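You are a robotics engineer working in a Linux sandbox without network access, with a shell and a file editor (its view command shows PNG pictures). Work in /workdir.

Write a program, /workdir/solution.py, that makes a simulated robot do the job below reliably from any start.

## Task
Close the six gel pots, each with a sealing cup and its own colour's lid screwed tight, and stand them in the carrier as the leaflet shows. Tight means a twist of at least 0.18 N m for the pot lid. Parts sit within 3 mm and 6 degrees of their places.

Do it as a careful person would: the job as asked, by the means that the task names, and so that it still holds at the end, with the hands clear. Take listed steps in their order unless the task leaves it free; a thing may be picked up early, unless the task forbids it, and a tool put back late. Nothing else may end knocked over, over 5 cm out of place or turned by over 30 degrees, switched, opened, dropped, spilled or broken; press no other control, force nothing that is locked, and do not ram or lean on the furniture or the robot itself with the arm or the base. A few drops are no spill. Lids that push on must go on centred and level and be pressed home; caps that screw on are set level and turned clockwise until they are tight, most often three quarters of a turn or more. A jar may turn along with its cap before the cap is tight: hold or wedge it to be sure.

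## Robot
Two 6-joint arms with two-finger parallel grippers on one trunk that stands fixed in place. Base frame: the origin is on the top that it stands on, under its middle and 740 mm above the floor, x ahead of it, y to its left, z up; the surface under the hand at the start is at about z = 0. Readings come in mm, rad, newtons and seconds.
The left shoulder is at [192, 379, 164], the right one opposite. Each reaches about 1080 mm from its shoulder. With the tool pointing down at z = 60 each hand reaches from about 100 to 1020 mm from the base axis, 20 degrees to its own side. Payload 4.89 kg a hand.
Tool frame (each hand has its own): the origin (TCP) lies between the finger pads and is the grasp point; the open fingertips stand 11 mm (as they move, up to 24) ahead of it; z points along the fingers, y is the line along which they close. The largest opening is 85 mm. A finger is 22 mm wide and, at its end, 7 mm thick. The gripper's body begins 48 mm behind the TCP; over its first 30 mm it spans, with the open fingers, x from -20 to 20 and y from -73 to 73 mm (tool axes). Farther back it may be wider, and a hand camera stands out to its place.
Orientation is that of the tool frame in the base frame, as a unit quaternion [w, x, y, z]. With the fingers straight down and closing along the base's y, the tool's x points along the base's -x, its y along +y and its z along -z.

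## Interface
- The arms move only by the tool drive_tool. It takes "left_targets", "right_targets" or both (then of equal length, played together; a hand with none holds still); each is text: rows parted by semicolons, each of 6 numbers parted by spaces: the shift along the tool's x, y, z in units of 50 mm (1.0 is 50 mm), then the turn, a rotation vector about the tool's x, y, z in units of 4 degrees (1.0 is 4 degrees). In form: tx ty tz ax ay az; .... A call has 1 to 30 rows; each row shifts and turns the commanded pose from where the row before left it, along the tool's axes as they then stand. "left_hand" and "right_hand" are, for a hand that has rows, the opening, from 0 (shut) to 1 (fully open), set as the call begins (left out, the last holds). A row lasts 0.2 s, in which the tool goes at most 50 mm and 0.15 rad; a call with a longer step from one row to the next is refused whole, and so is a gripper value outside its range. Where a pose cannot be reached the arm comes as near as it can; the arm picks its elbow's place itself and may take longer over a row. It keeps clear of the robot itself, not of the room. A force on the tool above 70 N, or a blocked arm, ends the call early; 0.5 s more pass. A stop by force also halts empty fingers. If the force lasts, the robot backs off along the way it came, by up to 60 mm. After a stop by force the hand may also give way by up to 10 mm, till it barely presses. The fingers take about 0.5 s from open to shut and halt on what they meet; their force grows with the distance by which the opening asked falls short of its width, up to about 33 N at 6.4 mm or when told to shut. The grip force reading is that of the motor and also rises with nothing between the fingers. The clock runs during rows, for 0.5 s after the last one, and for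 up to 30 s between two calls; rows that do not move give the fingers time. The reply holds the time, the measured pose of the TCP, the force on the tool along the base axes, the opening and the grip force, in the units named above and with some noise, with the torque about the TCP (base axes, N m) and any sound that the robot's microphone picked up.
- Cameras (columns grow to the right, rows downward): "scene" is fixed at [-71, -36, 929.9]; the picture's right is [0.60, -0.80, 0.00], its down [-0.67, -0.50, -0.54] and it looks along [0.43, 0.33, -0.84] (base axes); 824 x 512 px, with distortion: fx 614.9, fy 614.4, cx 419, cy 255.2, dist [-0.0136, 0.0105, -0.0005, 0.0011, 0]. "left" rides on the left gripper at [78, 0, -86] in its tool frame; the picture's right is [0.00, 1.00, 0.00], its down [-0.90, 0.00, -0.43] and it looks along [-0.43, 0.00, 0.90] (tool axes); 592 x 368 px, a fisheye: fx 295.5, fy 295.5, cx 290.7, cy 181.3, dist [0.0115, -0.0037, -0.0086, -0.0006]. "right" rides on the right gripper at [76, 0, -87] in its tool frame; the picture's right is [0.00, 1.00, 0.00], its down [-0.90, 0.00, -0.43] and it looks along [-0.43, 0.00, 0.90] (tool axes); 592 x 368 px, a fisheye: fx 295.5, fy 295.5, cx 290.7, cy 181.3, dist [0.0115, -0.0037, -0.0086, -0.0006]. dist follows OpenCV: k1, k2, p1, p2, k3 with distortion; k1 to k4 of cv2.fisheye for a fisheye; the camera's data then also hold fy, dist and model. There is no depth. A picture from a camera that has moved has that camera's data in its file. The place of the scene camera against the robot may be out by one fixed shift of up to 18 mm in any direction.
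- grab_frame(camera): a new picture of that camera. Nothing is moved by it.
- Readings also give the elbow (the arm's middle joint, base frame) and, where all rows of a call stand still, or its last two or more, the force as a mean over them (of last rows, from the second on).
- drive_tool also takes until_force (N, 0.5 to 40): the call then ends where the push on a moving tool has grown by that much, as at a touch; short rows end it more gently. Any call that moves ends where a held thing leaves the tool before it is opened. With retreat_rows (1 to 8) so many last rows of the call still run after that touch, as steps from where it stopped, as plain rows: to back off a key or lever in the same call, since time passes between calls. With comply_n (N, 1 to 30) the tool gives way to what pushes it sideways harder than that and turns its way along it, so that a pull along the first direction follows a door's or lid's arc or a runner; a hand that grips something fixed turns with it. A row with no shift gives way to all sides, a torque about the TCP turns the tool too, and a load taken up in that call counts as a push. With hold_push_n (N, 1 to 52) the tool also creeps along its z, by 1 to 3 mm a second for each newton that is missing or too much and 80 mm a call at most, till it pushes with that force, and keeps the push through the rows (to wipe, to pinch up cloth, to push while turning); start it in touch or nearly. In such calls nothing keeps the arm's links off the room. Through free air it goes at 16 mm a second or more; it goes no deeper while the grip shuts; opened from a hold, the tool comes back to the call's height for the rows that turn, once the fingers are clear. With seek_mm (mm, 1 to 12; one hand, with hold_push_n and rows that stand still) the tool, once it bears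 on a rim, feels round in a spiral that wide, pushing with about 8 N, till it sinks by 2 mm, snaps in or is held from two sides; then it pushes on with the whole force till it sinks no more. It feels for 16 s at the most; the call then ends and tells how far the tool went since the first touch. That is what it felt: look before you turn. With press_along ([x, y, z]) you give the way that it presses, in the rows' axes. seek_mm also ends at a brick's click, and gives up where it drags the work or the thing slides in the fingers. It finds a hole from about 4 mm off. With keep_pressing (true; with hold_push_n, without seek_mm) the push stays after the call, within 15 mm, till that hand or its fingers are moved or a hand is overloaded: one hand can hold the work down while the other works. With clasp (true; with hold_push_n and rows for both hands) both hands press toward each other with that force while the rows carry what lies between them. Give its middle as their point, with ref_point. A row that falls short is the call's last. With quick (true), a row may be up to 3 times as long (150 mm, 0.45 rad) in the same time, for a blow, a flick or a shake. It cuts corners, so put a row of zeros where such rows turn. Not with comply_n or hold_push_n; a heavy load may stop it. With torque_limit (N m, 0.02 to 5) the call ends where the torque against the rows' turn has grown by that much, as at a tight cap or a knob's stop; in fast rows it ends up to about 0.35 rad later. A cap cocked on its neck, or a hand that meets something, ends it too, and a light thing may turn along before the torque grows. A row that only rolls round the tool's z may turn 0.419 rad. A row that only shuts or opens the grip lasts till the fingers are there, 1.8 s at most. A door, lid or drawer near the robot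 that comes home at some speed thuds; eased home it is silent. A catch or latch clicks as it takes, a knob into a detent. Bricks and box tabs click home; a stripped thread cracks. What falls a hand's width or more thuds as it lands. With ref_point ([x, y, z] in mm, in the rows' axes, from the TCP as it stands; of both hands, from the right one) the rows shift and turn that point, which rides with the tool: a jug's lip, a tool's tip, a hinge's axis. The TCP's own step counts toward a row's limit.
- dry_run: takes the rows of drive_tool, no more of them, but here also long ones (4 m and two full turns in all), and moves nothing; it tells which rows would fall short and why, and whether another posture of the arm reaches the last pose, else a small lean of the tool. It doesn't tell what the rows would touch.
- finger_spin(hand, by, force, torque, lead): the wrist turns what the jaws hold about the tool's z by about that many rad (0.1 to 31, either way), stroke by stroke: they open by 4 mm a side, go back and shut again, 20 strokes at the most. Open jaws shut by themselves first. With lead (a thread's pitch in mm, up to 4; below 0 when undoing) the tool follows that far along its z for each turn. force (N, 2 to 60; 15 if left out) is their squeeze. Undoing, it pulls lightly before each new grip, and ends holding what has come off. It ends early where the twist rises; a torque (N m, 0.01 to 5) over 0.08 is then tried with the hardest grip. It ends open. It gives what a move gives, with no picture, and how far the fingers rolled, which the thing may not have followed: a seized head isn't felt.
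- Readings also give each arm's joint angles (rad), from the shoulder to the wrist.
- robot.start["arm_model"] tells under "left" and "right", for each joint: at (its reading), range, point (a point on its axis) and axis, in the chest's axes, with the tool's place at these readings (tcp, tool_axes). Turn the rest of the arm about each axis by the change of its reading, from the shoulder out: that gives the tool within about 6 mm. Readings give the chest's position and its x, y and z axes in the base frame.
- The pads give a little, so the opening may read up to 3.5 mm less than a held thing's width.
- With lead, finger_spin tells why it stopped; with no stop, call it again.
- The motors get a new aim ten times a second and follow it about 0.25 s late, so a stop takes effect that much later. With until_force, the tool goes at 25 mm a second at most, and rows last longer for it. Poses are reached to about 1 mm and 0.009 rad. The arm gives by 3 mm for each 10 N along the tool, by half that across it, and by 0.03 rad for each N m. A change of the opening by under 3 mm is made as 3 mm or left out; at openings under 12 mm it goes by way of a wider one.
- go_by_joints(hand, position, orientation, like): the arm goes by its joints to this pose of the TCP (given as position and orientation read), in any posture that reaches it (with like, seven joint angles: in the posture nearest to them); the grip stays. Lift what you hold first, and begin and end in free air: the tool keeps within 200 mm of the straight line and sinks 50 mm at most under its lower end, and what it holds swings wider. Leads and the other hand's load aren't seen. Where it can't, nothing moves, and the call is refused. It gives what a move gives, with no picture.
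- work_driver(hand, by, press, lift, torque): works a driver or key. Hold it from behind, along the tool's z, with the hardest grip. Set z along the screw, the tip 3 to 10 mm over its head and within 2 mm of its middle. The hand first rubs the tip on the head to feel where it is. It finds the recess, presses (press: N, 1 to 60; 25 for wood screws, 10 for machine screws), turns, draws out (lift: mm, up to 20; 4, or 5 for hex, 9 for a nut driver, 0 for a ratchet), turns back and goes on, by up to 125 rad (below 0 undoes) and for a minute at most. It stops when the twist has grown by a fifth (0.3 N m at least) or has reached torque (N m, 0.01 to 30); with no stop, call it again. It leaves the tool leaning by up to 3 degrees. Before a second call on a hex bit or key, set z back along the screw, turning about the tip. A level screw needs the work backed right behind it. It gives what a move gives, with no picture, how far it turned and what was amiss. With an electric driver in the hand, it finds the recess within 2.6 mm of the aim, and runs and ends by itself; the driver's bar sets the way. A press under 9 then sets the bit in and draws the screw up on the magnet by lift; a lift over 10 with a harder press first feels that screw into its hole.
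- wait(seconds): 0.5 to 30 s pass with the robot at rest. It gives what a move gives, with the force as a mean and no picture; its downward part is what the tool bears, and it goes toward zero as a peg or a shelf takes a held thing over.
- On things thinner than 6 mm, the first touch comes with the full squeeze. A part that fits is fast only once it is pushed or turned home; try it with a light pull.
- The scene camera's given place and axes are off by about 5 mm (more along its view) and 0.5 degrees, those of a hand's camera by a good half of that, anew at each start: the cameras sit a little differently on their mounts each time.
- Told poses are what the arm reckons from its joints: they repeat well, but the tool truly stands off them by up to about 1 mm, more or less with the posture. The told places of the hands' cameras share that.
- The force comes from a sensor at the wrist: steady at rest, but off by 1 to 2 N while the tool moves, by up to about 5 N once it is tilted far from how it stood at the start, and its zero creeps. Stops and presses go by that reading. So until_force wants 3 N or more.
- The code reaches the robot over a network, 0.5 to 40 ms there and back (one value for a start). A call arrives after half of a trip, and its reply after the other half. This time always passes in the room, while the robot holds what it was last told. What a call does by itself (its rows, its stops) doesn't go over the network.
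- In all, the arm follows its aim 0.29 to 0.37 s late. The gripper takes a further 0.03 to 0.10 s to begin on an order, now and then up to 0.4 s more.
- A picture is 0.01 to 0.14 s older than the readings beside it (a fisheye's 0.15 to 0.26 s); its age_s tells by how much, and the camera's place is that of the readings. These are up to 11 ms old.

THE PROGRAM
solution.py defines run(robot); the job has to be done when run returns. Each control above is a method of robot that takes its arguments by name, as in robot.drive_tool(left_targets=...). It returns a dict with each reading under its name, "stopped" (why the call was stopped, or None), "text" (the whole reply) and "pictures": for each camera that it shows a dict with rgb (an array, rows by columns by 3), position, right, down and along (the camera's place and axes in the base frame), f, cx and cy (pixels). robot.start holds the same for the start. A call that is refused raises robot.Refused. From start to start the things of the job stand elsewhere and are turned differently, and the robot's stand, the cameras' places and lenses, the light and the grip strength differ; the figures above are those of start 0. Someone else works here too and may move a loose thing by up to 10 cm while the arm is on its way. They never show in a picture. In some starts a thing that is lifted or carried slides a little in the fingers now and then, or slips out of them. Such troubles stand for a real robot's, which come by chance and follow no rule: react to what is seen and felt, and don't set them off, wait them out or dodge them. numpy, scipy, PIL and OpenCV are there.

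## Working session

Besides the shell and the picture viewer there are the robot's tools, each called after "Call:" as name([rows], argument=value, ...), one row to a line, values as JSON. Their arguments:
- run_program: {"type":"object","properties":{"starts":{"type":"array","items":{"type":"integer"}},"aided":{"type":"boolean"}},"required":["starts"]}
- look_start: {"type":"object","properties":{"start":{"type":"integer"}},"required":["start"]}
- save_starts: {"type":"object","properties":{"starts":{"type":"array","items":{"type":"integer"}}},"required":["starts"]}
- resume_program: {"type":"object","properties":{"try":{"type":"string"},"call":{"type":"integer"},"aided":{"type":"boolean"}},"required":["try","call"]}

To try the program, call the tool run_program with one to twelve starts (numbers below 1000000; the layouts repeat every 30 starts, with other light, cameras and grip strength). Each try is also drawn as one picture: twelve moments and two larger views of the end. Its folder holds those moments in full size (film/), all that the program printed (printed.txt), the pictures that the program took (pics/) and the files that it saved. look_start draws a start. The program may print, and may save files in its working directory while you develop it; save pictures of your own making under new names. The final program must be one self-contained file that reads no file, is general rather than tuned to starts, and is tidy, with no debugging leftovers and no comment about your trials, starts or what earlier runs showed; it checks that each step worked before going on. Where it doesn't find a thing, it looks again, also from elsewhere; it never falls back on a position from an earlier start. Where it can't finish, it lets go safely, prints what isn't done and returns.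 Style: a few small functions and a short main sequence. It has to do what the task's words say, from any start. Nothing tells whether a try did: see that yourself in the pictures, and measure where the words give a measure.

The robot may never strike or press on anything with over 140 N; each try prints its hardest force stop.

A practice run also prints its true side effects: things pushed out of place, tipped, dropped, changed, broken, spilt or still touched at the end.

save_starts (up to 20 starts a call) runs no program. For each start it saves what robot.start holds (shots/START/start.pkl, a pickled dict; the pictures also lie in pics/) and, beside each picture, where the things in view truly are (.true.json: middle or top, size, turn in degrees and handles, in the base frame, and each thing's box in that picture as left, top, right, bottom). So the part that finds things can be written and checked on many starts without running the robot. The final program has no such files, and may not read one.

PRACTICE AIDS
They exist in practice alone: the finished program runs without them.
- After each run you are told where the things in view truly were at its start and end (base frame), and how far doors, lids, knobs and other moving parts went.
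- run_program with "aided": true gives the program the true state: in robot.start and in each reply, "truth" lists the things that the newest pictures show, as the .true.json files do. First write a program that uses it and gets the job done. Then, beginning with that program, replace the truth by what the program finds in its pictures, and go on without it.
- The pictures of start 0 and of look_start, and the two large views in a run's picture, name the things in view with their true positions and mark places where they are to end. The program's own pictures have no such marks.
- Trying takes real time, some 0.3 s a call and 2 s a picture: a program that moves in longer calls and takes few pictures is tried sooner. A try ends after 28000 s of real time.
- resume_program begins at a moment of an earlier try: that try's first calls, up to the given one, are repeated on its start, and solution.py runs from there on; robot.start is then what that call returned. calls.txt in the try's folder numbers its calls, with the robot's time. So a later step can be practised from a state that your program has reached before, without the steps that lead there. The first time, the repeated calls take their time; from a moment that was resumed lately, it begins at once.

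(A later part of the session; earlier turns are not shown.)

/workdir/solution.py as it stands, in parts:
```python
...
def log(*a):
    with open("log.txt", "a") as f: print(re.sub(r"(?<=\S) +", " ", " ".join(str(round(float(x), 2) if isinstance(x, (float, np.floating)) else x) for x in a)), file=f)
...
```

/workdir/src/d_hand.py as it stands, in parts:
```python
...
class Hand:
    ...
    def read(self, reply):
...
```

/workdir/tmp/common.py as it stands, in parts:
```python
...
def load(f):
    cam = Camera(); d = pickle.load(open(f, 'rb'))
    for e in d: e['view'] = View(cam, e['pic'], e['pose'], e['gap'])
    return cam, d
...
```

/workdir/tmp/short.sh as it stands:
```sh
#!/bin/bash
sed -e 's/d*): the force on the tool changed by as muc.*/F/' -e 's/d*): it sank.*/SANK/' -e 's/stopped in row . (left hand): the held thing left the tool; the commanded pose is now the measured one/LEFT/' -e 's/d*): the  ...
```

```bash
cd /workdir && cat runs/022_start3/log.txt | bash tmp/short.sh | head -190
```

```text
calib [369.5 300.5 24. -0. ] 1.0 [ 0.7 1. -3.3] [ 0. 0.2 -0.5]
survey [6, 6, 6]
grasp lime pot [375.3 480. 8. ] [0. 0.] att [-45. 0. 0.] 0.98 pot[375. 480. 26.]
 seen 0 lime 0 [414.9 300.8] -hole [-0.2 -0.1] 0.98 0.97 
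 in hand [0.1 0.9 0. ] 0.6 true pot[457. 301. 89.] [457.2 300.6 89.6] 50.0
 lowered [-0.1 -0.1 0.2] [-0.1 0.1 0.3] d): the force on the to
 seen 1 lime 0 [415.4 300.1] -hole [ 0. -0.5] 1.0 1.0 pot[415. 300. 32.]
grasp peach pot [489.6 475. 8. ] [0. 0.] att [0. 0. 0.] 0.95 pot[490. 475. 26.]
 seen 0 peach 0 [414.7 378.7] -hole [-0.3 -0. ] 0.97 0.98 
 in hand [1. 0.8 0. ] 0.85 true pot[458. 379. 88.] [457.3 379.3 88.4] 50.0
 lowered [-0. -0.1 0.1] [-0.2 0. 0.1] d): the force on the to
 seen 1 peach 0 [414.6 378.2] -hole [-0.5 -0.4] 1.0 1.0 pot[414. 378. 32.]
grasp peach pot [375.3 549.8 8. ] [0. 0.] att [-45. 0. 0.] 1.0 pot[375. 550. 26.]
 seen 0 peach 1 [337. 378.7] -hole [-0.4 0. ] 0.96 0.93 
 in hand [0.2 0.4 0. ] 0.64 true pot[379. 379. 90.] [379.4 378.7 89.7] 49.2
 lowered [-0.1 -0.3 0. ] [0.7 0.2 0.2] d): the force on the to
 seen 1 peach 1 [337.2 378.6] -hole [-0.1 0.1] 1.0 1.0 pot[337. 378. 32.]
grasp plum pot [450.6 549.9 8. ] [0. 0.] att [0. 0. 0.] 1.0 pot[450. 550. 26.]
 seen 0 plum 0 [415. 223.1] -hole [-0.2 0.1] 0.99 0.98 
 in hand [-0.1 1.1 0. ] 0.6 true pot[456. 222. 90.]t1 [456.8 222.3 89.7] 50.0
 lowered [0.3 0.1 0.3] [0.2 0.2 0.2] d): the force on the to
 seen 1 plum 0 [415.5 222.2] -hole [ 0.1 -0.4] 1.0 1.0 pot[415. 222. 32.]
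grasp plum pot [376. 620.1 8. ] [0. 0.] att [0. 0. 0.] 1.0 pot[375. 620. 26.]
 seen 0 plum 1 [337.1 222.9] -hole [-0.3 0.1] 0.96 0.95 
 in hand [-0.4 0.9 0. ] 0.7 true pot[377. 223. 88.] [378.2 222.8 87.4] 49.6
 lowered [-0. 0.4 -0. ] [0.2 0.2 0.1] d): the force on the to
 seen 1 plum 1 [336.7 222.3] -hole [-0.5 -0.2] 1.0 1.0 pot[336. 222. 32.]
grasp lime pot [391.7 726.3 0. ] [0. 0.] att [0. 0. 0.] 0.94 pot[391. 727. 18.]
 seen 0 lime 1 [337.1 300.6] -hole [-0.3 0. ] 0.95 0.97 
 in hand [0.3 0.4 0. ] 0.79 true pot[381. 300. 88.] [381.6 300.4 87.9] 49.6
 lowered [-0. 0.1 6. ] [ 0.1 -0.4 -0.1] ): the force on the too
 sought [-4.4 0.1 5.8] [ 3.7 -1.5 7. ] 
SETBACK the lime pot rests on the rim [332.8 300.3 54.5] 49.2
 set down lime pot [-0.8 0. 5.8] 49.2
grasp lime pot [339. 481. 8.] [0. 0.] att [0. 0. 0.] 0.91 pot[338. 481. 26.]
 seen 0 lime 1 [331.7 300.4] -hole [-0.3 0.1] 0.95 0.88 
 in hand [-0.1 -0. 0. ] 0.74 true pot[378. 301. 89.] [378.6 301.1 89.2] 49.6
 lowered [0.2 0.1 0.2] [0.5 0.1 0.3] d): the force on the to
 seen 1 lime 1 [331.9 300.8] -hole [-0.1 0.8] 1.0 1.0 pot[331. 300. 32.]
grasp white cup [230.5 159.3 8. ] [0. 0.] att [0. 0. 0.] 1.0 cup[230. 159. 12.]
 seen 1 lime 0 [410.9 299.9] -hole [ 0.8 -0.5] 1.0 1.0 pot[410. 300. 32.]
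 in hand [0.5 0.4 0.1] 0.98 true cup[452. 300. 83.]t1 [452.3 300.3 82.6] 45.2
 lowered [0.8 0.5 4.6] [ 0.5 -0.6 -0.3] ): the force on the too
 cup touch [-0. -0.1 4.8] 35.2
 pressed 20 [-3. 0.6 22.8] [-0.2 0.7 -0.4] 32.8
 pressed 33 [-0.9 -1.4 33.3] [-0.5 1. -0.9] 33.5
 seen 2 lime 0 [411.4 300.7] -hole [1.2 0. ] 1.0 1.0 pot[411. 300. 32.] cup[411. 300. 47.]
grasp white cup [221.5 77.5 8. ] [0. 0.] att [0. 0. 0.] 1.0 cup[221. 77. 12.]
 seen 1 lime 1 [332.1 300.8] -hole [-0. 0.7] 0.97 1.0 pot[332. 300. 32.]
 in hand [0.1 0.2 0.7] 0.88 true cup[372. 301. 85.] [372.5 301.5 84.1] 45.2
 lowered [ 0.6 -0.2 5.7] [0.1 0. 0.2] ): the force on the too
 sought [-0.6 -3. 3.7] [6.2 8.3 7.7] 
 cup touch [-0.4 -0. 4.3] 35.2
 pressed 20 [-0.8 2.2 19.8] [-0.6 2.1 -0.6] 32.5
 pressed 33 [-1.1 2.3 32.9] [-0.4 2.7 -1.3] 33.2
 seen 2 lime 1 [331.7 298.9] -hole [-0.8 -0.7] 0.97 1.0 cup[331. 298. 47.] pot[331. 299. 32.]
grasp white cup [238.5 -6.6 8. ] [0. 0.] att [0. 0. 0.] 1.0 cup[238. -7. 12.]
 seen 1 plum 0 [411.9 222. ] -hole [ 0.8 -0.5] 1.0 1.0 pot[411. 221. 32.]
 in hand [0.2 0.4 0.4] 1.0 true cup[453. 222. 84.]t1 [453.7 222.2 83.7] 45.2
 lowered [0. 0.9 5.1] [ 0.2 0.1 -0.4] ): the force on the too
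 cup touch [ 0.2 -0.2 5.1] 35.2
 pressed 20 [ 0.7 0.5 20.8] [ 0.1 -0.1 2.7] 33.2
 pressed 33 [ 0.9 0. 31.4] [ 0.1 0.4 -0.7] 33.2
 seen 2 plum 0 [412.4 222.1] -hole [ 1.2 -0.1] 1.0 1.0 pot[411. 221. 32.] cup[412. 222. 47.]
grasp white cup [242.6 445.1 8. ] [0. 0.] att [-7.2 1.7 13.9] 1.0 cup[242. 445. 12.]
SETBACK the white cup has to be stood level and taken afresh [252.3 443.7 79.3] 44.4
 set down white cup [ 0.7 -0.1 -0.3] 44.4
grasp white cup [333. 480.5 8. ] [0. 0.] att [0. 0. 0.] 1.0 cup[333. 480. 12.]
 seen 1 plum 1 [333.4 221.5] -hole [ 0.2 -0.4] 0.97 1.0 pot[333. 221. 32.]
 in hand [-0. 0.3 0.8] 0.93 true cup[375. 222. 85.] [375.4 222.5 84.2] 45.6
 lowered [0.7 0.2 5.9] [ 0. -0.4 -0.1] ): the force on the too
 sought [-2.3 1.5 2.2] [0.2 0. 0.5] SANK
 cup touch [0.6 0. 2.1] 35.2
 pressed 20 [ 0.3 -1.8 19. ] [ 1. 0.2 -0.4] 32.8
 pressed 33 [-1.3 1.4 33.1] [ 0.9 -0.1 -0.8] 32.8
 seen 2 plum 1 [332. 221.7] -hole [-0.7 -0.5] 0.97 1.0 cup[332. 221. 47.] pot[332. 221. 32.]
grasp white cup [231.9 565. 8. ] [0. 0.] att [10.2 -2.5 13.8] 1.0 cup[231. 565. 12.]
SETBACK the white cup has to be stood level and taken afresh [241.5 566.4 78.2] 45.2
 set down white cup [ 0.9 0.9 -0.3] 45.2
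grasp white cup [334. 570.9 8. ] [0. 0.] att [0. 0. 0.] 1.0 cup[333. 571. 12.]
 seen 1 peach 0 [409.8 378.6] -hole [ 0.4 -0.4] 0.82 1.0 pot[409. 378. 32.]
 in hand [0.1 0.7 0.1] 1.0 true cup[451. 379. 84.] [452. 379. 83.8] 44.4
 lowered [0.7 0.4 3.5] [-0.4 0.1 0.1] d): the force on the to
 cup touch [-0.3 -0.3 3.3] 34.8
 pressed 20 [-0.2 -0.4 18.2] [-0.5 0.3 0.9] 35.2
 pressed 33 [-0.4 -0.5 34.7] [-0.9 -0.1 -0.6] 34.0
 seen 2 peach 0 [410.1 379. ] -hole [0.6 0.3] 0.82 1.0 pot[409. 378. 32.] cup[410. 379. 47.]
grasp white cup [269.7 667.8 6. ] [-17.5 0.1] att [90. 0. 0.] 1.0 cup[269. 669. 9.]t17
SETBACK the white cup has to be stood level and taken afresh [270. 669.5 76.4] 44.8
 set down white cup [0.4 0.5 0.4] 44.8
grasp white cup [334. 600.6 8. ] [0. 0.] att [0. 0. 0.] 1.0 cup[333. 601. 12.]
 seen 1 peach 1 [332.2 378.4] -hole [0.8 0.2] 0.87 1.0 pot[332. 378. 32.]
 in hand [-0.7 0.3 1.3] 0.96 true cup[374. 379. 85.] [374.5 378.6 83.8] 44.8
 lowered [0.7 0.2 6.1] [-0.1 -0.3 0.6] ): the force on the too
 sought [-2. -1.3 5.1] [ 6.8 6.1 10.1] 
 cup touch [-0.3 0.8 5. ] 35.2
 pressed 20 [ 0. 0.4 19.1] [-0.3 1.1 4.6] 32.8
 pressed 33 [-0.4 -0.4 32.7] [-0.4 1.6 -0.8] 32.8
 seen 2 peach 1 [332.5 378.1] -hole [ 0.6 -0.2] 0.88 1.0 pot[331. 377. 32.] cup[332. 378. 47.]
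grasp plum lid [375.6 120.2 8. ] [0. 0.] att [-45. 0. 0.] 0.95 
 seen 2 plum 0 [412.1 222.9] -hole [ 1.3 -0.1] 0.82 1.0 pot[411. 222. 32.] cup[412. 222. 47.]
 in hand [-0.5 0.4 -0.1] 0.98 true [452.6 222.6 88.5] 52.0
 lowered [0.4 0.3 8.3] [ 0. -0.6 0.3] ): the force on the too
 sought [-1.3 -1.9 3. ] [-1.9 -2.2 0. ] SANK
 twist 0.12 [-2.8 -4.9 10.3] by 240 at [-1.1 -0.3 -2.7] [-5.1 -0.2 12. ] pot[411. 221. 32.]y-93t1 cup[411. 222. 48.]y-100t1
 twist 0.2 [-2.6 -2.8 25.8] by 217 at [-0.7 -0.3 -2.5] [-0.5 -1.5 1.8] d): the torque grew by pot[412. 222. 32.]y-93 cup[412. 223. 47.]y-100
 twist 0.27 [-1.8 -0.8 25.9] by 1 at [ 0.7 -0.7 -0.2] [-0.1 -1.8 1.5] ): the torque grew by t pot[412. 222. 32.]y-94 cup[413. 223. 47.]y-101
 seen 3 plum 0 [412.2 223.1] -hole [0.5 0.8] 0.83 1.0 pot[412. 222. 32.] cup[413. 223. 47.]
grasp lime lid [455.7 131.5 8. ] [0. 0.] att [-30. 0. 0.] 1.0 lid[455. 131. 15.]
 seen 2 lime 0 [412.4 299.8] -hole [ 1.1 -0.1] 0.94 1.0 pot[412. 299. 32.] cup[412. 300. 47.]
 in hand [ 0.3 -0.1 0.1] 1.0 true lid[453. 300. 88.] [453.1 300.5 87.7] 52.0
 lowered [-0.1 -0.1 3.7] [-0.7 -0.8 0.6] ): the force on the too
 twist 0.12 [-2.3 -1. 8.1] by 241 at [-0.7 0.6 -1.9] [-2.9 -0.2 11. ] pot[412. 300. 32.]y-71 cup[412. 300. 47.]y82 lid[412. 300. 49.]y-135
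 twist 0.2 [-2.4 -0.2 24.5] by 214 at [-1. 0.6 -2.5] [-1.8 -1.7 2.3] d): the torque grew by pot[412. 300. 32.]y-69 cup[413. 300. 47.]y84 lid[412. 299. 48.]y11
 twist 0.27 [-1.5 -1.7 26.5] by 0 at [ 0.6 -0.1 0.7] [ 0. -0.7 0.9] ): the torque grew by t pot[413. 300. 32.]y-70 cup[413. 300. 47.]y83 lid[413. 300. 48.]y11
 seen 3 lime 0 [412.8 300.2] -hole [0.8 0. ] 0.93 1.0 pot[413. 300. 32.] cup[413. 300. 47.] lid[413. 300. 48.]
grasp lime lid [375.7 50.4 8. ] [0. 0.] att [-45. 0. 0.] 1.0 lid[375. 50. 15.]
 seen 2 lime 1 [333.3 299.1] -hole [-0.7 -0.7] 0.94 1.0 cup[333. 298. 47.] pot[333. 299. 32.]
 in hand [0. 0.5 0.1] 1.0 true lid[377. 300. 89.] [377.3 299.9 88.7] 52.0
 lowered [ 0.7 -0.5 9.5] [-0.3 -0.4 -0.2] ): the force on the too
 sought [ 1.8 -1.8 3.5] [ 0.4 -1.3 0.5] SANK
 twist 0.12 [-0.7 -3.2 7.7] by 240 at [ 0.1 -1.8 -1.1] [-0.6 -8.8 11.5] cup[334. 298. 47.]y-41t1 pot[334. 298. 32.]y24t1 lid[334. 299. 50.]y75t1
 twist 0.2 [-1.1 -3. 24.2] by 209 at [ 1. -1. -2.8] [ 0.5 -1.2 0.9] d): the torque grew by cup[335. 298. 47.]y-41 pot[335. 298. 32.]y24 lid[335. 298. 48.]y-133
 twist 0.27 [-1.8 -2.2 25.2] by 1 at [ 0.1 -0.2 0.1] [ 0.3 -0.8 1.2] ): the torque grew by t cup[334. 298. 47.]y-41 pot[334. 299. 32.]y24 lid[334. 299. 48.]y-133
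 seen 3 lime 1 [334.5 299.1] -hole [-0.3 1.1] 0.96 1.0 cup[334. 298. 47.] pot[334. 299. 32.] lid[334. 299. 48.]
grasp peach lid [450.7 50.7 8. ] [0. 0.] att [0. 0. 0.] 1.0 lid[450. 50. 15.]
 seen 2 peach 0 [412.6 377.3] -hole [0.6 0.3] 0.8 1.0 pot[412. 376. 32.] cup[412. 377. 47.]
 in hand [-0.1 0.3 0.2] 1.0 true lid[456. 376. 88.] [456. 376.5 88. ] 52.4
 lowered [-0.6 -0. 3.7] [-0.6 -0.5 0.7] d): the force on the to
 twist 0.12 [-1.3 -2.7 10.9] by 241 at [-0.4 0.5 -2.3] [-2.4 0.1 13.8] pot[413. 377. 32.]y69 cup[413. 378. 47.]y-73 lid[413. 377. 49.]y29
 twist 0.2 [-3.3 -1.6 24.8] by 215 at [-0.5 0.3 -1.8] [-1.4 -1.8 1.6] d): the torque grew by pot[413. 377. 32.]y69 cup[413. 378. 47.]y-73 lid[413. 377. 48.]y175
 twist 0.27 [-1.8 -3.7 26.9] by 1 at [-0.2 0.2 -0.3] [-0.7 -0.9 1.5] ): the torque grew by t pot[413. 378. 32.]y68 cup[413. 378. 47.]y-74 lid[413. 378. 48.]y174
 seen 3 peach 0 [412.9 378.3] -hole [0.4 1. ] 0.8 1.0 pot[413. 378. 32.] cup[413. 378. 47.] lid[413. 378. 48.]
grasp peach lid [375.7 -19.3 8. ] [0. 0.] att [0. 0. 0.] 1.0 lid[375. -20. 15.]
 seen 2 peach 1 [335.4 376.2] -hole [ 0.6 -0.1] 0.85 1.0 pot[334. 376. 32.] cup[335. 376. 47.]
 in hand [-0.3 0.1 0.3] 1.0 true lid[378. 377. 88.] [377.9 376.9 88. ] 52.4
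 lowered [0.2 0.5 8.7] [-0.5 -0.6 0.8] ): the force on the too
 sought [-4. 0.4 4. ] [ 0.8 -1.6 1.1] SANK
 twist 0.12 [-0.9 -4. 11.3] by 240 at [-0.8 2.2 -1.1] [-6.6 2.8 17.6] pot[336. 376. 32.]y-35 cup[336. 376. 47.]y-29 lid[336. 376. 49.]y28
 twist 0.2 [-0.7 -3.4 21.9] by 203 at [ 0.2 -0.1 -1.2] [-0.9 -0.7 0.7] d): the torque grew by pot[336. 376. 32.]y-35 cup[337. 376. 47.]y-29 lid[336. 376. 48.]y-176
 twist 0.27 [-0.8 -4.4 24.9] by 1 at [0.1 0.5 0.4] [-0.2 -2.5 1.2] ): the torque grew by t pot[336. 377. 32.]y-36 cup[337. 377. 47.]y-30 lid[336. 377. 48.]y-177
 seen 3 peach 1 [336.3 377.1] -hole [0.7 0.4] 0.87 1.0 pot[336. 377. 32.] cup[337. 377. 47.] lid[336. 377. 48.]
grasp plum lid [471.9 -47.3 8. ] [0. 0.] att [0. 0. 0.] 1.0 
 seen 2 plum 1 [336. 220.5] -hole [-0.7 -0.5] 0.84 1.0 cup[336. 220. 47.] pot[336. 220. 32.]
 in hand [-0. 0.2 -0.2] 1.0 true [378.8 221. 88.5] 52.0
 lowered [0.2 0.1 3.4] [-0.5 -0.6 0.8] d): the force on the to
 twist 0.12 [-0.5 -1.7 8. ] by 240 at [ 1.1 0.1 -1.4] [1.1 0.8 9.8] cup[337. 220. 47.]y3 pot[337. 220. 32.]y-65
 twist 0.2 [-2.5 -2.5 24.7] by 218 at [ 0.9 -1.3 -1.6] [-1.1 -0.2 1.2] d): the torque grew by cup[337. 221. 47.]y3 pot[337. 220. 32.]y-65
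 twist 0.27 [-2.1 -2. 24.6] by 1 at [0.1 1. 0.4] [-1.9 -1.5 2.9] ): the torque grew by t cup[337. 221. 47.]y2 pot[338. 221. 32.]y-66
 seen 3 plum 1 [337.8 221.4] -hole [0.7 0.5] 0.86 0.98 cup[337. 221. 47.] pot[338. 221. 32.]
```

```bash
cd /workdir && cat > tmp/rel.py <<'EOF'
import re,glob,sys,numpy as np
np.set_printoptions(precision=2,suppress=True,linewidth=200)
def arrs(s): return [np.array([float(x) for x in m.split()]) for m in re.findall(r"\[([-\d. e]+)\]",s)]
allr={}
for d in sorted(glob.glob('runs/%s_*'%sys.argv[1])):
    L=open(d+'/log.txt').read().splitlines()
    res={}
    for i,l in enumerate(L):
        if l.strip().startswith('in hand') and i+1<len(L) and 'lowered' in L[i+1]:
            s=L[i-1]; stage=int(s.split()[1])
            a=arrs(s); middle=a[0]
            m=re.search(r"pot\[([^\]]+)\]",s)
            kind=('pot','cup','lid')[stage]
            m2=re.search(kind+r"\[([^\]]+)\]",l)
            b=arrs(l); corr=b[0]; exp=b[-1]
            low=arrs(L[i+1])[0]
            if not m or not m2: continue
            seat_err=middle-np.array([float(x) for x in m.group(1).split()])[:2]
            load_err=(exp+corr-np.array([float(x) for x in m2.group(1).split()]))
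            res.setdefault(kind,[]).append(np.r_[seat_err,load_err,seat_err-load_err[:2],low,corr])
    for k,v in res.items():
        v=np.array(v); allr.setdefault(k,[]).append(v)
        print(d[5:],k,len(v),'seat',v[:,:2].mean(0),'load',v[:,2:5].mean(0),'rel',v[:,5:7].mean(0),'exec',v[:,7:9].mean(0),'corr',v[:,10:].mean(0),'h',v[:,9])
for k,v in allr.items():
    v=np.vstack(v); print(k,len(v),v.mean(0),v.std(0))
    e=v[:,5:7]+v[:,7:9]
    o=np.argsort(v[:,9])
    print(np.c_[v[o,9],e[o],np.hypot(*e[o].T)])
EOF
python tmp/rel.py 022
```

```text
022_start10 cup 6 seat [-0.25  0.2 ] load [-0.18  0.3   0.02] rel [-0.07 -0.1 ] exec [ 0.15 -0.17] corr [0.07 0.23 0.23] h [3.2 6.1 5.  3.9 5.1 5.7]
022_start10 lid 4 seat [-0.15  0.1 ] load [-0.22  0.15  0.27] rel [ 0.08 -0.05] exec [ 0.15 -0.  ] corr [ 0.15  0.18 -0.05] h [8.4 3.4 8.3 3.6]
022_start13 cup 6 seat [-0.13  0.98] load [-0.47  0.8   0.03] rel [0.33 0.18] exec [0.32 0.05] corr [0.07 0.82 0.27] h [5.  5.4 3.4 5.8 5.3 5.7]
022_start13 lid 4 seat [-0.27  1.05] load [-0.45  0.55 -0.35] rel [0.17 0.5 ] exec [ 0.15 -0.03] corr [ 0.55  0.78 -0.4 ] h [2.9 3.2 3.3 8.9]
022_start14 cup 6 seat [0.75 0.72] load [ 0.78  0.53 -0.1 ] rel [-0.03  0.18] exec [-0.    0.22] corr [0.17 0.67 0.02] h [5.3 3.7 3.6 3.4 5.6 5. ]
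022_start14 lid 4 seat [0.33 1.  ] load [ 0.45  0.73 -0.3 ] rel [-0.12  0.27] exec [ 0.22 -0.2 ] corr [ 0.2   0.43 -0.23] h [7.8 3.2 8.4 8.5]
022_start18 cup 6 seat [-0.67 -0.93] load [-0.8  -1.05 -0.02] rel [0.13 0.12] exec [-0.07  0.07] corr [-0.12 -0.97  0.48] h [5.2 6.1 5.2 3.8 5.6 4.3]
022_start18 lid 4 seat [-0.83 -0.78] load [-0.73 -1.25  0.2 ] rel [-0.1   0.47] exec [0.4  0.15] corr [-0.45 -1.    0.17] h [8.2 3.6 8.9 4.2]
022_start22 cup 6 seat [ 1.08 -1.32] load [ 0.97 -1.22  0.27] rel [ 0.12 -0.1 ] exec [ 0.27 -0.17] corr [ 0.05 -0.83  0.3 ] h [5.2 5.5 5.7 3.9 3.5 5.6]
022_start22 lid 4 seat [ 1.43 -1.15] load [ 1.15 -1.18 -0.28] rel [0.28 0.03] exec [0.02 0.03] corr [ 0.23 -0.8  -0.33] h [3.3 8.6 3.2 3.6]
022_start23 cup 6 seat [0.98 2.02] load [1.07 1.37 0.03] rel [-0.08  0.65] exec [ 0.38 -0.27] corr [-0.03  1.37  0.37] h [3.5 5.4 5.4 3.6 5.8 5.6]
022_start25 cup 6 seat [1.37 1.8 ] load [ 1.13  1.78 -0.02] rel [0.23 0.02] exec [ 0.27 -0.1 ] corr [0.42 1.48 0.3 ] h [5.3 5.4 5.1 3.7 5.  4.6]
022_start25 lid 4 seat [1.45 2.17] load [0.92 2.1  0.  ] rel [0.53 0.07] exec [-0.05  0.25] corr [ 0.28  1.4  -0.02] h [3.3 8.6 8.2 3.3]
022_start28 cup 7 seat [ 1.44 -0.73] load [ 1.1  -0.71 -0.11] rel [ 0.34 -0.01] exec [ 0.37 -0.07] corr [ 0.44 -0.99  0.1 ] h [4.2 5.9 5.5 4.9 4.4 5.3 3.9]
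022_start28 lid 4 seat [ 1.15 -0.37] load [ 0.73 -0.53  0.  ] rel [0.42 0.15] exec [ 0.05 -0.23] corr [-0.08 -1.15 -0.1 ] h [3.1 8.5 3.5 3.6]
022_start3 cup 6 seat [0.55 0.53] load [ 0.6   0.57 -0.07] rel [-0.05 -0.03] exec [0.58 0.33] corr [0.03 0.38 0.57] h [4.6 5.7 5.1 5.9 3.5 6.1]
022_start3 lid 4 seat [0.67 0.6 ] load [0.05 0.4  0.02] rel [0.62 0.2 ] exec [ 0.05 -0.02] corr [-0.03  0.2   0.17] h [3.7 9.5 3.7 8.7]
022_start4 cup 6 seat [ 0.25 -1.38] load [ 0.05 -1.48  0.2 ] rel [0.2 0.1] exec [0.17 0.02] corr [-0.05 -1.25  0.28] h [3.4 6.  5.3 5.8 5.1 5.6]
022_start4 lid 4 seat [ 0.25 -1.7 ] load [ 0.35 -1.65 -0.45] rel [-0.1  -0.05] exec [ 0.07 -0.27] corr [ 0.4  -1.2  -0.28] h [3.  8.  3.7 3.4]
022_start7 cup 6 seat [1.   1.37] load [0.83 1.4  0.33] rel [ 0.17 -0.03] exec [ 0.03 -0.03] corr [-0.17  0.82  0.53] h [4.2 6.  3.3 5.8 5.6 5.5]
022_start7 lid 4 seat [0.8 1.2] load [ 0.55  1.15 -0.03] rel [0.25 0.05] exec [ 0.02 -0.07] corr [ 0.62  0.65 -0.05] h [3.3 3.5 8.8 3.6]
022_start8 cup 6 seat [-0.22  1.07] load [-0.47  1.4   0.13] rel [ 0.25 -0.33] exec [ 0.25 -0.05] corr [0.38 1.03 0.02] h [3.5 3.8 3.2 4.7 5.2 5.5]
022_start8 lid 4 seat [-0.3   1.15] load [-0.65  1.42 -0.03] rel [ 0.35 -0.27] exec [0.   0.18] corr [ 0.25  0.93 -0.22] h [2.9 3.1 3.4 3.9]
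cup 73 [ 0.53  0.35  0.39  0.29  0.06  0.13  0.05  0.23 -0.02  4.89  0.11  0.21  0.29] [0.73 1.19 0.77 1.13 0.32 0.41 0.48 0.36 0.32 0.89 0.41 0.96 0.35]
[[ 3.2   0.1   0.1   0.14]
 [ 3.2   1.   -0.8   1.28]
 [ 3.3   0.3   0.4   0.5 ]
 [ 3.4  -0.2   1.    1.02]
 [ 3.4   0.5   0.8   0.94]
 [ 3.4   0.3   0.5   0.58]
 [ 3.5   0.7   1.    1.22]
 [ 3.5   0.4   0.3   0.5 ]
 [ 3.5  -0.3  -0.6   0.67]
 [ 3.5   0.7  -0.1   0.71]
 [ 3.6   0.2   0.4   0.45]
 [ 3.6  -0.2  -0.1   0.22]
 [ 3.7  -0.1  -0.3   0.32]
 [ 3.7   0.8  -0.2   0.82]
 [ 3.8  -0.4   0.    0.4 ]
 [ 3.8   0.4  -1.1   1.17]
 [ 3.9   0.9   0.1   0.91]
 [ 3.9   0.9  -0.4   0.98]
 [ 3.9   0.4  -0.6   0.72]
 [ 4.2   0.6  -0.5   0.78]
 [ 4.2   0.2   0.3   0.36]
 [ 4.3   0.8   0.4   0.89]
 [ 4.4   0.2  -0.3   0.36]
 [ 4.6  -0.4   0.5   0.64]
 [ 4.6   0.9  -0.3   0.95]
 [ 4.7   0.8   0.6   1.  ]
 [ 4.9   1.2  -0.6   1.34]
 [ 5.   -0.1   0.2   0.22]
 [ 5.   -0.9  -0.4   0.98]
 [ 5.   -0.2   0.3   0.36]
 [ 5.   -0.2   1.1   1.12]
 [ 5.1   0.    1.3   1.3 ]
 [ 5.1   0.1  -0.3   0.32]
 [ 5.1   0.2   0.1   0.22]
 [ 5.1  -0.1  -0.2   0.22]
 [ 5.2   0.5   0.4   0.64]
 [ 5.2  -0.7  -0.7   0.99]
 [ 5.2  -0.6   0.2   0.63]
 [ 5.2   0.2   0.4   0.45]
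 [ 5.3   0.2  -0.7   0.73]
 [ 5.3  -0.3   0.7   0.76]
 [ 5.3  -0.1   1.1   1.1 ]
 [ 5.3   1.   -0.1   1.  ]
 [ 5.3   1.2   0.3   1.24]
 [ 5.4  -0.3   0.3   0.42]
 [ 5.4   1.6  -0.3   1.63]
 [ 5.4  -0.    0.5   0.5 ]
 [ 5.4   1.4  -1.    1.72]
 [ 5.5   0.2  -0.1   0.22]
 [ 5.5   0.6  -0.8   1.  ]
 [ 5.5  -0.1  -0.5   0.51]
 [ 5.5   1.   -0.8   1.28]
 [ 5.6   0.4  -0.5   0.64]
 [ 5.6   0.8  -0.    0.8 ]
 [ 5.6   0.5   0.8   0.94]
 [ 5.6  -0.2  -0.1   0.22]
 [ 5.6   0.2  -0.5   0.54]
 [ 5.6  -0.5   0.5   0.71]
 [ 5.7   0.1  -0.1   0.14]
 [ 5.7   0.3  -0.2   0.36]
 [ 5.7   1.3  -0.4   1.36]
 [ 5.7   0.5  -0.4   0.64]
 [ 5.8   1.    0.2   1.02]
 [ 5.8   0.8   0.6   1.  ]
 [ 5.8   0.2   0.7   0.73]
 [ 5.8   0.4  -0.1   0.41]
 [ 5.9   1.3   0.1   1.3 ]
 [ 5.9   0.7  -0.1   0.71]
 [ 6.    1.4   0.1   1.4 ]
 [ 6.    0.   -0.    0.  ]
 [ 6.1   0.7  -0.3   0.76]
 [ 6.1   0.    0.2   0.2 ]
 [ 6.1   1.1   0.7   1.3 ]]
lid 44 [ 0.41  0.3   0.2   0.17 -0.08  0.22  0.13  0.1  -0.02  5.27  0.19  0.04 -0.12] [0.86 1.2  0.65 1.18 0.4  0.65 0.49 0.3  0.27 2.48 0.54 0.89 0.26]
[[ 2.9  -0.8   0.8   1.13]
 [ 2.9   0.4  -0.9   0.98]
 [ 3.   -0.2   0.3   0.36]
 [ 3.1  -0.7  -0.5   0.86]
 [ 3.1   0.1  -0.2   0.22]
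 [ 3.2  -0.3   0.1   0.32]
 [ 3.2   0.1  -0.2   0.22]
 [ 3.2   0.6   0.1   0.61]
 [ 3.3   0.4  -0.    0.4 ]
 [ 3.3   0.   -0.2   0.2 ]
 [ 3.3  -1.2  -0.1   1.2 ]
 [ 3.3   0.8   0.6   1.  ]
 [ 3.3   0.1  -0.    0.1 ]
 [ 3.4  -0.2  -0.3   0.36]
 [ 3.4   0.4   0.3   0.5 ]
 [ 3.4   0.2  -0.6   0.63]
 [ 3.5   1.    0.3   1.04]
 [ 3.5   0.3   0.8   0.85]
 [ 3.6   0.1  -0.1   0.14]
 [ 3.6   1.2   0.3   1.24]
 [ 3.6   0.2  -0.2   0.28]
 [ 3.6  -0.9   0.5   1.03]
 [ 3.6  -0.3   0.4   0.5 ]
 [ 3.7  -0.4  -1.2   1.26]
 [ 3.7  -0.1   0.3   0.32]
 [ 3.7   0.1   0.5   0.51]
 [ 3.9   0.5   0.4   0.64]
 [ 4.2   1.1   0.6   1.25]
 [ 7.8   0.2  -0.1   0.22]
 [ 8.    0.3   0.2   0.36]
 [ 8.2  -0.3   0.4   0.5 ]
 [ 8.2   0.7   1.    1.22]
 [ 8.3   0.8   0.4   0.89]
 [ 8.4   1.2  -0.8   1.44]
 [ 8.4  -0.5   0.1   0.51]
 [ 8.5   0.6   0.5   0.78]
 [ 8.5   1.4   0.1   1.4 ]
 [ 8.6   0.8   0.5   0.94]
 [ 8.6   1.5  -0.1   1.5 ]
 [ 8.7   2.    0.7   2.12]
 [ 8.8   0.6  -0.8   1.  ]
 [ 8.9   0.7   0.4   0.81]
 [ 8.9   0.7   1.1   1.3 ]
 [ 9.5   0.7  -0.8   1.06]]
```

```bash
cd /workdir && grep -n -A22 "^def lower" src_v1/f_job.py | head -60; grep -h "lowered" runs/020_*/log.txt | head -40 | bash tmp/short.sh; python - <<'EOF'
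import pickle
r=pickle.load(open('/workdir/runs/022_start23/held.pkl','rb'))
print(len(r)); print(r[14]['truth'][:3])
EOF
```

```text
51:def lower_onto(hand, goal, depth):
52-    """Lower the load to where it is seated, feeling for the way in if it bears on the rim. True if it got there."""
53-    for above in (depth + 14, depth + 7, depth + 3):
54-        hand.move(goal + (0, 0, above, 0, 0, 0), step=20.0)
55-    hand.feel(goal - (0, 0, 4, 0, 0, 0), 4.0, 1.5)
56-    log("  lowered", hand.pose[:3] - goal[:3], hand.force, hand.stopped[27:70])  # DEBUG
57-    if hand.pose[2] > goal[2] + depth / 2:
58-        hand.drive([STILL] * 3, hold_push_n=9, seek_mm=4)
59-        log("  sought", hand.pose[:3] - goal[:3], hand.force, hand.stopped[27:70])  # DEBUG
60-    return hand.pose[2] < goal[2] + depth / 2
61-
62-
63-def bring(bench, kind, places):
64-    """Fetch a part and set it on one of these places. Returns that place and its middle; the fingers still hold on."""
65-    hand = bench.hand
66-    for _ in range(8):
67-        load = pick(bench, kind, {"white"} if kind is CUP else {place.colour for place in places})
68-        place = next(place for place in places if load.part.colour in ("white", place.colour))
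69-        view, seat = sight_seat(bench, place, kind)
70-        if not holds(hand, kind):
71-            log("  DROPPED", hand.pose[:3], hand.gap, [(t["name"][-3:], t["centre"], t["tilt"]) for t in hand.truth if "centre" in t])  # DEBUG
72-            survey(bench)
73-            continue
 lowered [0.2 0.3 0.3] [-0.5 -0.3 0.9] F
 lowered [ 0. 0.4 -0.4] [-0.5 -0.2 0.8] F
 lowered [ 0.4 -0.1 7.1] [-0.8 0. -0.4] F
 lowered [ 0.7 -0.2 0.2] [ 0. -0.3 0.8] F
 lowered [ 0.6 -0.5 0.2] [-0.2 -0.3 0.7] F
 lowered [ 0.1 -0.2 -0.2] [-0.4 0.3 1.4] F
 lowered [0.7 0.1 5.1] [-0.7 -0.4 1.1] F
 lowered [ 0.4 -0.1 3.3] [-0.8 -0.1 0.8] F
 lowered [0.5 0.7 6.4] [-1.1 -0.4 0.7] F
 lowered [ 0.1 -0.7 3.5] [ 0.1 -0.7 1. ] F
 lowered [ 0.6 -0.1 3.4] [-0.8 -0.4 1.1] F
 lowered [ 0.3 -0.2 5.2] [-0.3 -0.8 1.6] F
 lowered [ 0.3 0.1 -0.1] [-0.7 -0.6 0.8] F
 lowered [ 0.1 -0.1 0.2] [-0.6 -0.7 1.1] F
 lowered [ 0.8 -0.2 5. ] [-0.8 -1.1 0.5] F
 lowered [0.2 0.3 4.6] [-1. -1.1 0.2] F
 lowered [0.2 0. 4.6] [-0.7 -1.2 -0.1] F
 lowered [-0.2 -0.5 4.7] [-0.8 -1.1 -0.2] F
 lowered [ 0.4 -0.1 0.2] [-0.1 0.1 1.2] F
 lowered [ 0.6 0.5 -0.1] [0.1 0. 0.9] F
 lowered [-0.3 -0.2 -0.2] [ 0.3 -0.3 1.3] F
 lowered [ 0.6 -0.2 -0.2] [-0.1 -0.3 0.7] F
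 lowered [ 0.4 -0.2 -0.1] [0.1 0. 0.8] F
 lowered [-0.1 -0.2 0.2] [-0.4 -0.2 1. ] F
 lowered [-0.2 -0.4 3.3] [-0.3 0. 1.2] F
 lowered [ 0.4 -0.3 5.1] [ 0.1 -0.6 1.1] F
 lowered [0.1 0.1 3.4] [-0.7 -0.5 1.3] F
 lowered [0.4 0.1 6.3] [-1. -0.2 1.1] F
 lowered [ 0.4 -0.4 5.1] [-0.9 -0.2 1.4] F
 lowered [0.5 0.2 5.2] [-0.4 -0.5 1.3] F
 lowered [ 0. 0.2 -0.1] [-1.5 -0.6 1. ] F
 lowered [ 0.1 0.3 -0.3] [-0.4 -0.2 1.4] F
 lowered [0.5 0. 5.2] [-0.1 -0.5 1.4] F
 lowered [-0.3 0.2 0.1] [-0.9 -0.5 1.2] F
 lowered [ 0.1 -0.3 0.4] [-1.1 0.4 1.1] F
 lowered [0.4 0.1 0.3] [-0.3 0. 0.9] F
 lowered [0.2 0.2 0.1] [-0.5 0.4 0. ] F
 lowered [ 0.7 -0.4 -0.2] [-0.2 0.5 0.2] F
 lowered [ 0.7 -0.4 0.2] [-0.8 0.3 -0.1] F
 lowered [-0.4 -0. 0.2] [-0.2 0.2 0.4] F
23
[{'name': 'peach gel pot', 'centre': [415.0, 378.0, 32.0], 'size': [50.0, 50.0, 36.0], 'yaw': -115.0, 'tilt': 0, 'foot_top_z': [14.0, 50.0]}, {'name': 'sealing cup', 'centre': [242.0, 439.0, 12.0], 'size': [46.0, 46.0, 8.0], 'yaw': -13.0, 'tilt': 0, 'foot_top_z': [8.0, 16.0]}, {'name': 'peach gel pot', 'centre': [337.0, 379.0, 32.0], 'size': [50.0, 50.0, 36.0], 'yaw': -90.0, 'tilt': 0, 'foot_top_z': [14.0, 50.0]}]
```

```bash
cd /workdir && for s in 10 18 25; do echo "== $s"; grep -B4 -A3 -E "sought|!stop" runs/022_start$s/log.txt | bash tmp/short.sh | head -42; done
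```

```text
== 10
grasp peach pot [374.2 450.4 8. ] [0. 0.] att [-45. 0. 0.] 0.98 pot[375. 450. 26.]
 seen 0 peach 0 [413.9 277.9] -hole [-0.6 -0.3] 0.95 1.0 
 in hand [-1.9 0.3 0. ] 0.95 true pot[457. 278. 85.] [456.3 278.1 88.3] 49.1
 lowered [-0.4 0.1 10.5] [ 0. 0. -0.2] ): the force on the too
 sought [-3.6 -1.7 4. ] [-1. -0.7 1.3] SANK
 seen 1 peach 0 [413.1 276.8] -hole [-0.1 -0.3] 1.0 1.0 pot[413. 277. 32.]
grasp plum pot [449.3 450.4 8. ] [0. 0.] att [0. 0. 0.] 0.96 pot[450. 450. 26.]
 seen 0 plum 0 [413.3 120.9] -hole [-0.4 -0.1] 1.0 0.98 
--
grasp white cup [214.7 42.1 8. ] [0. 0.] att [0. 0. 0.] 1.0 cup[215. 42. 12.]
 seen 1 lime 1 [335.8 198.4] -hole [ 0.2 -0.6] 0.96 1.0 pot[336. 198. 32.]
 in hand [-0.2 0.3 0.8] 0.96 true cup[378. 198. 85.] [377.6 198.1 84.2] 44.3
 lowered [ 0.3 -0.3 6.1] [ 0. -0.1 1.4] ): the force on the too
 sought [-2.2 -0.8 3.7] [ 7. -0.9 7.7] 
 cup touch [-0.1 0.4 5.5] 35.1
 pressed 20 [-0.9 1. 21.6] [-0.4 0.8 -0.1] 33.5
 pressed 33 [-0.6 -1.9 32.1] [-0.3 1.1 -0.5] 33.5
--
grasp white cup [336.9 499.1 8. ] [0. 0.] att [0. 0. 0.] 1.0 cup[337. 499. 12.]
 seen 1 peach 1 [334.9 276. ] -hole [-0.8 -0.7] 0.87 1.0 pot[335. 276. 32.]
 in hand [0. 0.2 0.4] 0.96 true cup[377. 277. 84.] [376.7 276.7 84.2] 44.8
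 lowered [ 0.1 -0.3 5.7] [ 0.3 -0.1 1.1] ): the force on the too
 sought [-1.5 1.9 4.6] [ 0.3 -1.7 1.6] SANK
 cup touch [-0.8 -0. 5.2] 35.1
 pressed 20 [-1.8 0.5 20.3] [-0.6 0.7 3.3] 33.5
 pressed 33 [-0.6 -0.4 33.8] [-0.8 0.8 -0.4] 33.5
--
grasp lime lid [479.8 27.3 8. ] [0. 0.] att [0. 0. 0.] 1.0 lid[480. 27. 15.]
 seen 2 lime 0 [414.6 198.3] -hole [ 0.8 -0.6] 0.93 1.0 pot[414. 198. 32.] cup[415. 198. 47.]
 in hand [-0.4 0.3 -0.2] 1.0 true lid[455. 198. 88.] [454.9 198.5 88.5] 52.1
 lowered [ 0.1 -0.3 8.4] [-0.7 -0.4 1.3] ): the force on the too
 sought [-0.9 2.7 3.2] [ 1. -1.7 1.6] SANK
 twist 0.12 [-0.5 -1.5 8.5] by 240 at [ 0.8 1. -1.6] [ 1.4 4.9 11.4] pot[415. 197. 32.]y-63 cup[416. 197. 47.]y-7 lid[415. 197. 49.]y179
 twist 0.2 [-0.6 -1.2 23.9] by 209 at [ 0.9 -0.2 -1.7] [-0.8 -0.4 2.2] d): the torque grew by pot[415. 198. 32.]y-63 cup[416. 198. 47.]y-7 lid[415. 198. 48.]y-30
 twist 0.27 [-2.1 -1. 26.6] by 1 at [ 0.3 -0.1 0.7] [-1.3 -1.6 2.5] ): the torque grew by t pot[415. 198. 32.]y-63 cup[416. 198. 47.]y-7 lid[415. 198. 48.]y-31
--
grasp peach lid [449.4 -49.7 8. ] [0. 0.] att [0. 0. 0.] 0.98 lid[450. -50. 15.]
 seen 2 peach 0 [413.8 276.3] -hole [ 0.2 -0.6] 0.79 1.0 cup[414. 276. 47.] pot[414. 276. 32.]
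 in hand [ 0.4 0.2 -0. ] 1.0 true lid[458. 277. 89.] [457.1 276.8 89.5] 52.4
 lowered [0.5 0.1 8.3] [-0.6 -0.5 1.3] ): the force on the too
 sought [-1.4 -1.2 3.4] [0.2 0.3 1.4] SANK
 twist 0.12 [-1.7 -2.2 11.4] by 240 at [ 0.4 0. -2. ] [-2.4 -2.6 14.5] cup[414. 276. 47.]y-162 pot[414. 276. 32.]y-40 lid[414. 276. 49.]y30
== 18
grasp plum pot [374.5 618.9 8. ] [0. 0.] att [0. 0. 0.] 1.0 pot[375. 620. 26.]
 seen 0 plum 0 [414.2 221.1] -hole [-0.2 0.1] 0.95 0.98 
 in hand [-3. -1. 0.] 0.77 true pot[456. 221. 84.] [454.9 221.1 88.8] 49.1
 lowered [ 0.4 0.4 14.7] [-1.1 -0.8 0.7] ): the force on the too
 sought [-2.1 -0.2 5.3] [-1. -0.6 0.3] SANK
 seen 1 plum 0 [415.5 220.8] -hole [ 1. -0.1] 1.0 1.0 pot[416. 222. 32.]
grasp plum pot [597. 584.3 0. ] [0. 0.] att [0. 0. 0.] 1.0 pot[598. 586. 18.]
 !stop LEFT [471.6 549.2 106.7] 0.0
SETBACK the plum pot slipped out of the fingers [471.6 549.2 106.7] 0.0
SETBACK the plum pot isn't where it was [439.5 501.5 149.4] 85.3
grasp plum pot [503.2 582.7 8. ] [0. 0.] att [0. 0. 0.] 1.0 pot[504. 584. 26.]
--
grasp white cup [273. 50.7 8. ] [0. 0.] att [0. 0. 0.] 1.0 cup[274. 52. 12.]
 seen 1 lime 1 [337.1 299.4] -hole [0.9 0.4] 0.96 1.0 pot[338. 300. 32.]
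 in hand [ 0. -0.7 0.6] 0.99 true cup[380. 299. 84.] [379.1 298.7 83.5] 44.3
 lowered [ 0. -0.2 6.1] [-0.3 -0.6 0.5] ): the force on the too
 sought [-3.6 0.7 3.6] [-1.6 -1.4 0.7] SANK
 cup touch [0.3 0.1 4.4] 35.1
 pressed 20 [-1.3 -0.5 19.6] [ 0.2 0.6 -0.3] 34.0
 pressed 33 [-1.4 -1.1 35. ] [ 0.2 0.3 -0.7] 34.8
--
grasp white cup [341.1 554. 8. ] [0. 0.] att [0. 0. 0.] 1.0 cup[341. 555. 12.]
 seen 1 peach 0 [414.4 377.3] -hole [-0.1 -0.2] 0.82 1.0 pot[415. 378. 32.]
 in hand [-0.8 -0.7 0.3] 1.0 true cup[458. 378. 85.] [457.9 377.4 84.9] 44.0
 lowered [0.2 0.2 5.6] [ 0.3 -0.9 0.8] ): the force on the too
 sought [0.5 1.7 3.6] [ 0.1 -1.4 -0.4] SANK
 cup touch [0.9 0.4 4.9] 35.1
 pressed 20 [-1.4 -0.6 18.2] [0.6 0.6 3.1] 35.9
 pressed 33 [ 1.1 0.7 31.1] [ 0. 1. -0.4] 34.0
--
grasp plum lid [374.5 118.9 8. ] [0. 0.] att [-45. 0. 0.] 0.97 
 seen 2 plum 0 [416.4 221.8] -hole [1.5 0.6] 0.82 1.0 cup[417. 223. 47.] pot[417. 223. 32.]
 in hand [-1.6 -1.2 -0.2] 1.0 true [456.3 221.4 88.7] 52.1
 lowered [0.2 0. 8. ] [-0.7 -1.3 0.7] ): the force on the too
 sought [-1.1 -0.9 3.5] [-0.3 -0.5 0.3] SANK
 twist 0.12 [-0.1 -2.4 6.6] by 241 at [ 0.2 1.5 -2.1] [-0.2 4.2 12.9] cup[417. 223. 47.]y-90 pot[417. 222. 32.]y-63
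 twist 0.2 [-0.2 -1.8 22.6] by 211 at [-0.1 1.4 -1.9] [-1.5 -1.4 1.3] d): the torque grew by cup[417. 223. 47.]y-89 pot[417. 222. 32.]y-61
 twist 0.27 [-0.7 -1.8 25.5] by 0 at [ 0.3 0.2 -0.2] [ 0.2 -1.5 0. ] ): the torque grew by t cup[417. 223. 47.]y-89 pot[417. 222. 32.]y-61
--
grasp lime lid [449.2 118.8 8. ] [0. 0.] att [-45. 0. 0.] 1.0 lid[450. 120. 15.]
 seen 2 lime 0 [415.6 300.9] -hole [0.4 0.7] 0.93 1.0 pot[417. 302. 32.] cup[416. 302. 47.]
 in hand [-1.2 -0.8 -0.1] 1.0 true lid[456. 301. 89.]t1 [456.7 300.5 88.6] 52.1
== 25
grasp lime pot [375.8 481.6 8. ] [0. 0.] att [-45. 0. 0.] 0.96 pot[375. 480. 26.]
 seen 0 lime 0 [415.5 301.8] -hole [-0.4 -0.1] 0.96 1.0 
 in hand [ 1.4 -0.5 0. ] 0.56 true pot[457. 301. 88.]t1 [456.8 301.2 88.4] 50.0
 lowered [ 0.3 -0.6 6.6] [ 0.2 -0.1 -1. ] ): the force on the too
 sought [ 1. -2.3 0.1] [ 0.2 -0.3 -0.2] SANK
 seen 1 lime 0 [416.3 301.5] -hole [-0.4 0.9] 1.0 0.97 pot[415. 300. 32.]
grasp lime pot [492.3 497.8 8. ] [0. 0.] att [0. 0. 0.] 0.96 pot[492. 496. 26.]
 seen 0 lime 1 [338.1 301. ] -hole [-0.2 -0.1] 0.95 0.98 
--
grasp peach pot [566. 702.6 0. ] [0. 0.] att [0. 0. 0.] 0.95 pot[565. 701. 18.]
 seen 0 peach 1 [338.1 379. ] -hole [-0.5 -0. ] 0.96 0.93 
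 in hand [0.1 0.8 0. ] 0.68 true pot[380. 379. 90.] [381. 379.7 90.3] 50.0
 lowered [0.5 0.1 6.8] [ 0.8 -0.5 -1.2] ): the force on the too
 sought [-2. -2.9 0.2] [5.9 3.3 7.3] 
 seen 1 peach 1 [336.1 376.4] -hole [-0.6 0.4] 1.0 1.0 pot[335. 375. 32.]
grasp plum pot [388.3 763.6 0. ] [0. 0.] att [0. 0. 0.] 1.0 pot[388. 762. 18.]
 seen 0 plum 1 [337.6 220.1] -hole [-0.2 -0. ] 0.95 0.98 
 in hand [1.2 0.3 0. ] 0.62 true pot[380. 220. 87.] [380.8 220.5 86.5] 50.0
 lowered [ 0.3 -0.6 6.6] [ 0.5 -0.6 -1.6] ): the force on the too
 sought [ 0.8 0.1 -0.4] [ 1.2 -3.5 5.2] 
 seen 1 plum 1 [337.3 221.4] -hole [-0.7 0.6] 1.0 1.0 pot[336. 220. 32.]
grasp white cup [202.2 178.1 8. ] [0. 0.] att [0. 0. 0.] 1.0 cup[201. 177. 12.]
 seen 1 lime 0 [415.6 301.1] -hole [0.2 0.9] 1.0 0.97 pot[414. 299. 32.]
--
 pressed 20 [ 0.3 0. 20.4] [0.5 0.2 2.7] 34.4
 pressed 33 [ 1.2 1.5 33. ] [ 0.3 2. -1.1] 34.8
 seen 2 plum 1 [338.4 221.1] -hole [-0. 0.2] 0.97 1.0 pot[337. 220. 32.] cup[337. 219. 47.]
grasp white cup [208.4 -15.8 8. ] [0. 0.] att [0. 0. 0.] 1.0 cup[207. -17. 12.]
 !stop LEFT [304.3 45.7 106.1] 42.4
SETBACK the white cup slipped out of the fingers [304.3 45.7 106.1] 42.4
SETBACK the white cup isn't where it was [249.7 63. 150. ] 85.1
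grasp white cup [230.1 -11.7 8. ] [0. 0.] att [0. 0. 0.] 1.0 cup[229. -13. 12.]
--
grasp plum lid [376.5 121. 8. ] [0. 0.] att [-45. 0. 0.] 0.97 
 seen 2 plum 0 [417.6 221.7] -hole [ 1.3 -0.2] 0.81 1.0 pot[416. 220. 32.] cup[417. 220. 47.]
 in hand [ 0.2 1.5 -0. ] 1.0 true [457.3 221.3 88. ] 52.1
 lowered [0.3 0.2 8.6] [ 0.9 -0.1 0.8] ): the force on the too
 sought [-2.5 0.1 3.5] [ 0.5 -1.5 0.8] SANK
 twist 0.12 [-0.1 -4.6 8. ] by 240 at [-0.1 1.3 -2.5] [-2.2 3.3 8.8] pot[417. 220. 32.]y-61 cup[417. 220. 47.]y42
 twist 0.2 [-0.1 -1.2 23.7] by 210 at [ 0.1 0.7 -2. ] [ 1.6 -0.5 1. ] d): the torque grew by pot[417. 221. 32.]y-62 cup[417. 221. 47.]y42
 twist 0.27 [-1.3 -1.2 29.2] by 0 at [-0.1 0. 0.2] [0.7 0.1 1.7] ): the torque grew by t pot[417. 221. 32.]y-61 cup[418. 221. 47.]y42
--
```

```bash
cd /workdir && grep -h "in hand" runs/022_*/log.txt | python -c "
import sys,re,numpy as np
for l in sys.stdin:
    a=[float(x) for x in re.search(r'\[([^\]]+)\]',l).group(1).split()]
    share=float(re.search(r'\] ([\d.]+) true',l).group(1))
    m=re.search(r'true (\w+)\[([^\]]+)\]\S* \[([^\]]+)\]',l)
    dz=float(m.group(2).split()[2])-float(m.group(3).split()[2]) if m else 0
    if share<0.6 or abs(a[0])>1.2 or abs(a[2])>1.2 or abs(dz)>1.6 or re.search(r'\]t([3-9]|\d\d)',l): print(l.rstrip())
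"; echo; grep -h -A4 "cup touch" runs/022_*/log.txt | grep -E "pressed (42|50)" | bash tmp/short.sh; echo; grep -h "seen 2" runs/022_*/log.txt | grep -vE "cup\[[^]]* 47\.\]( |$)" | bash tmp/short.sh; echo; grep -h "twist" runs/022_*/log.txt | awk '{print $2}' | sort | uniq -c
```

```text
  in hand [-1.9 0.3 0. ] 0.95 true pot[457. 278. 85.] [456.3 278.1 88.3] 49.1
  in hand [-0.6 0.1 0. ] 0.57 true pot[456. 121. 89.] [455.8 121.4 88.7] 50.0
  in hand [1.4 0.5 0. ] 0.87 true pot[377. 199. 88.]t1 [375.7 199. 88.3] 49.7
  in hand [1.4 0.5 0. ] 0.9 true pot[381. 301. 89.] [380.3 301.3 89.3] 49.9
  in hand [-3. -1. 0.] 0.77 true pot[456. 221. 84.] [454.9 221.1 88.8] 49.1
  in hand [-1.6 -1.2 -0.2] 1.0 true [456.3 221.4 88.7] 52.1
  in hand [-1.3 -1. 0.2] 1.0 true lid[379. 301. 88.] [379.5 300.6 88.4] 52.1
  in hand [-0.1 0.1 0. ] 0.56 true pot[458. 222. 90.] [459. 221.8 89.5] 49.9
  in hand [ 1.4 -0.5 0. ] 0.56 true pot[457. 301. 88.]t1 [456.8 301.2 88.4] 50.0
  in hand [0.7 0.5 0. ] 0.54 true pot[458. 378. 89.]t1 [458.4 378.9 88.8] 49.2
  in hand [-0.7 0.3 1.3] 0.96 true cup[374. 379. 85.] [374.5 378.6 83.8] 44.8
  in hand [ 1.8 0.6 -0.2] 1.0 true lid[460. 302. 89.] [458.9 302.3 88.4] 52.0

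 pressed 42 [-0.2 1. 5.2] [-1.1 1.7 0.8] 30.2
 pressed 50 [-0.2 1. 5.2] [-1.1 1.7 0.8] 30.2

 seen 2 peach 0 [416. 378.2] -hole [ 0.2 -1. ] 0.83 1.0 pot[415. 377. 32.] cup[415. 376. 49.]t4

     66 0.12
     66 0.2
     66 0.27
```

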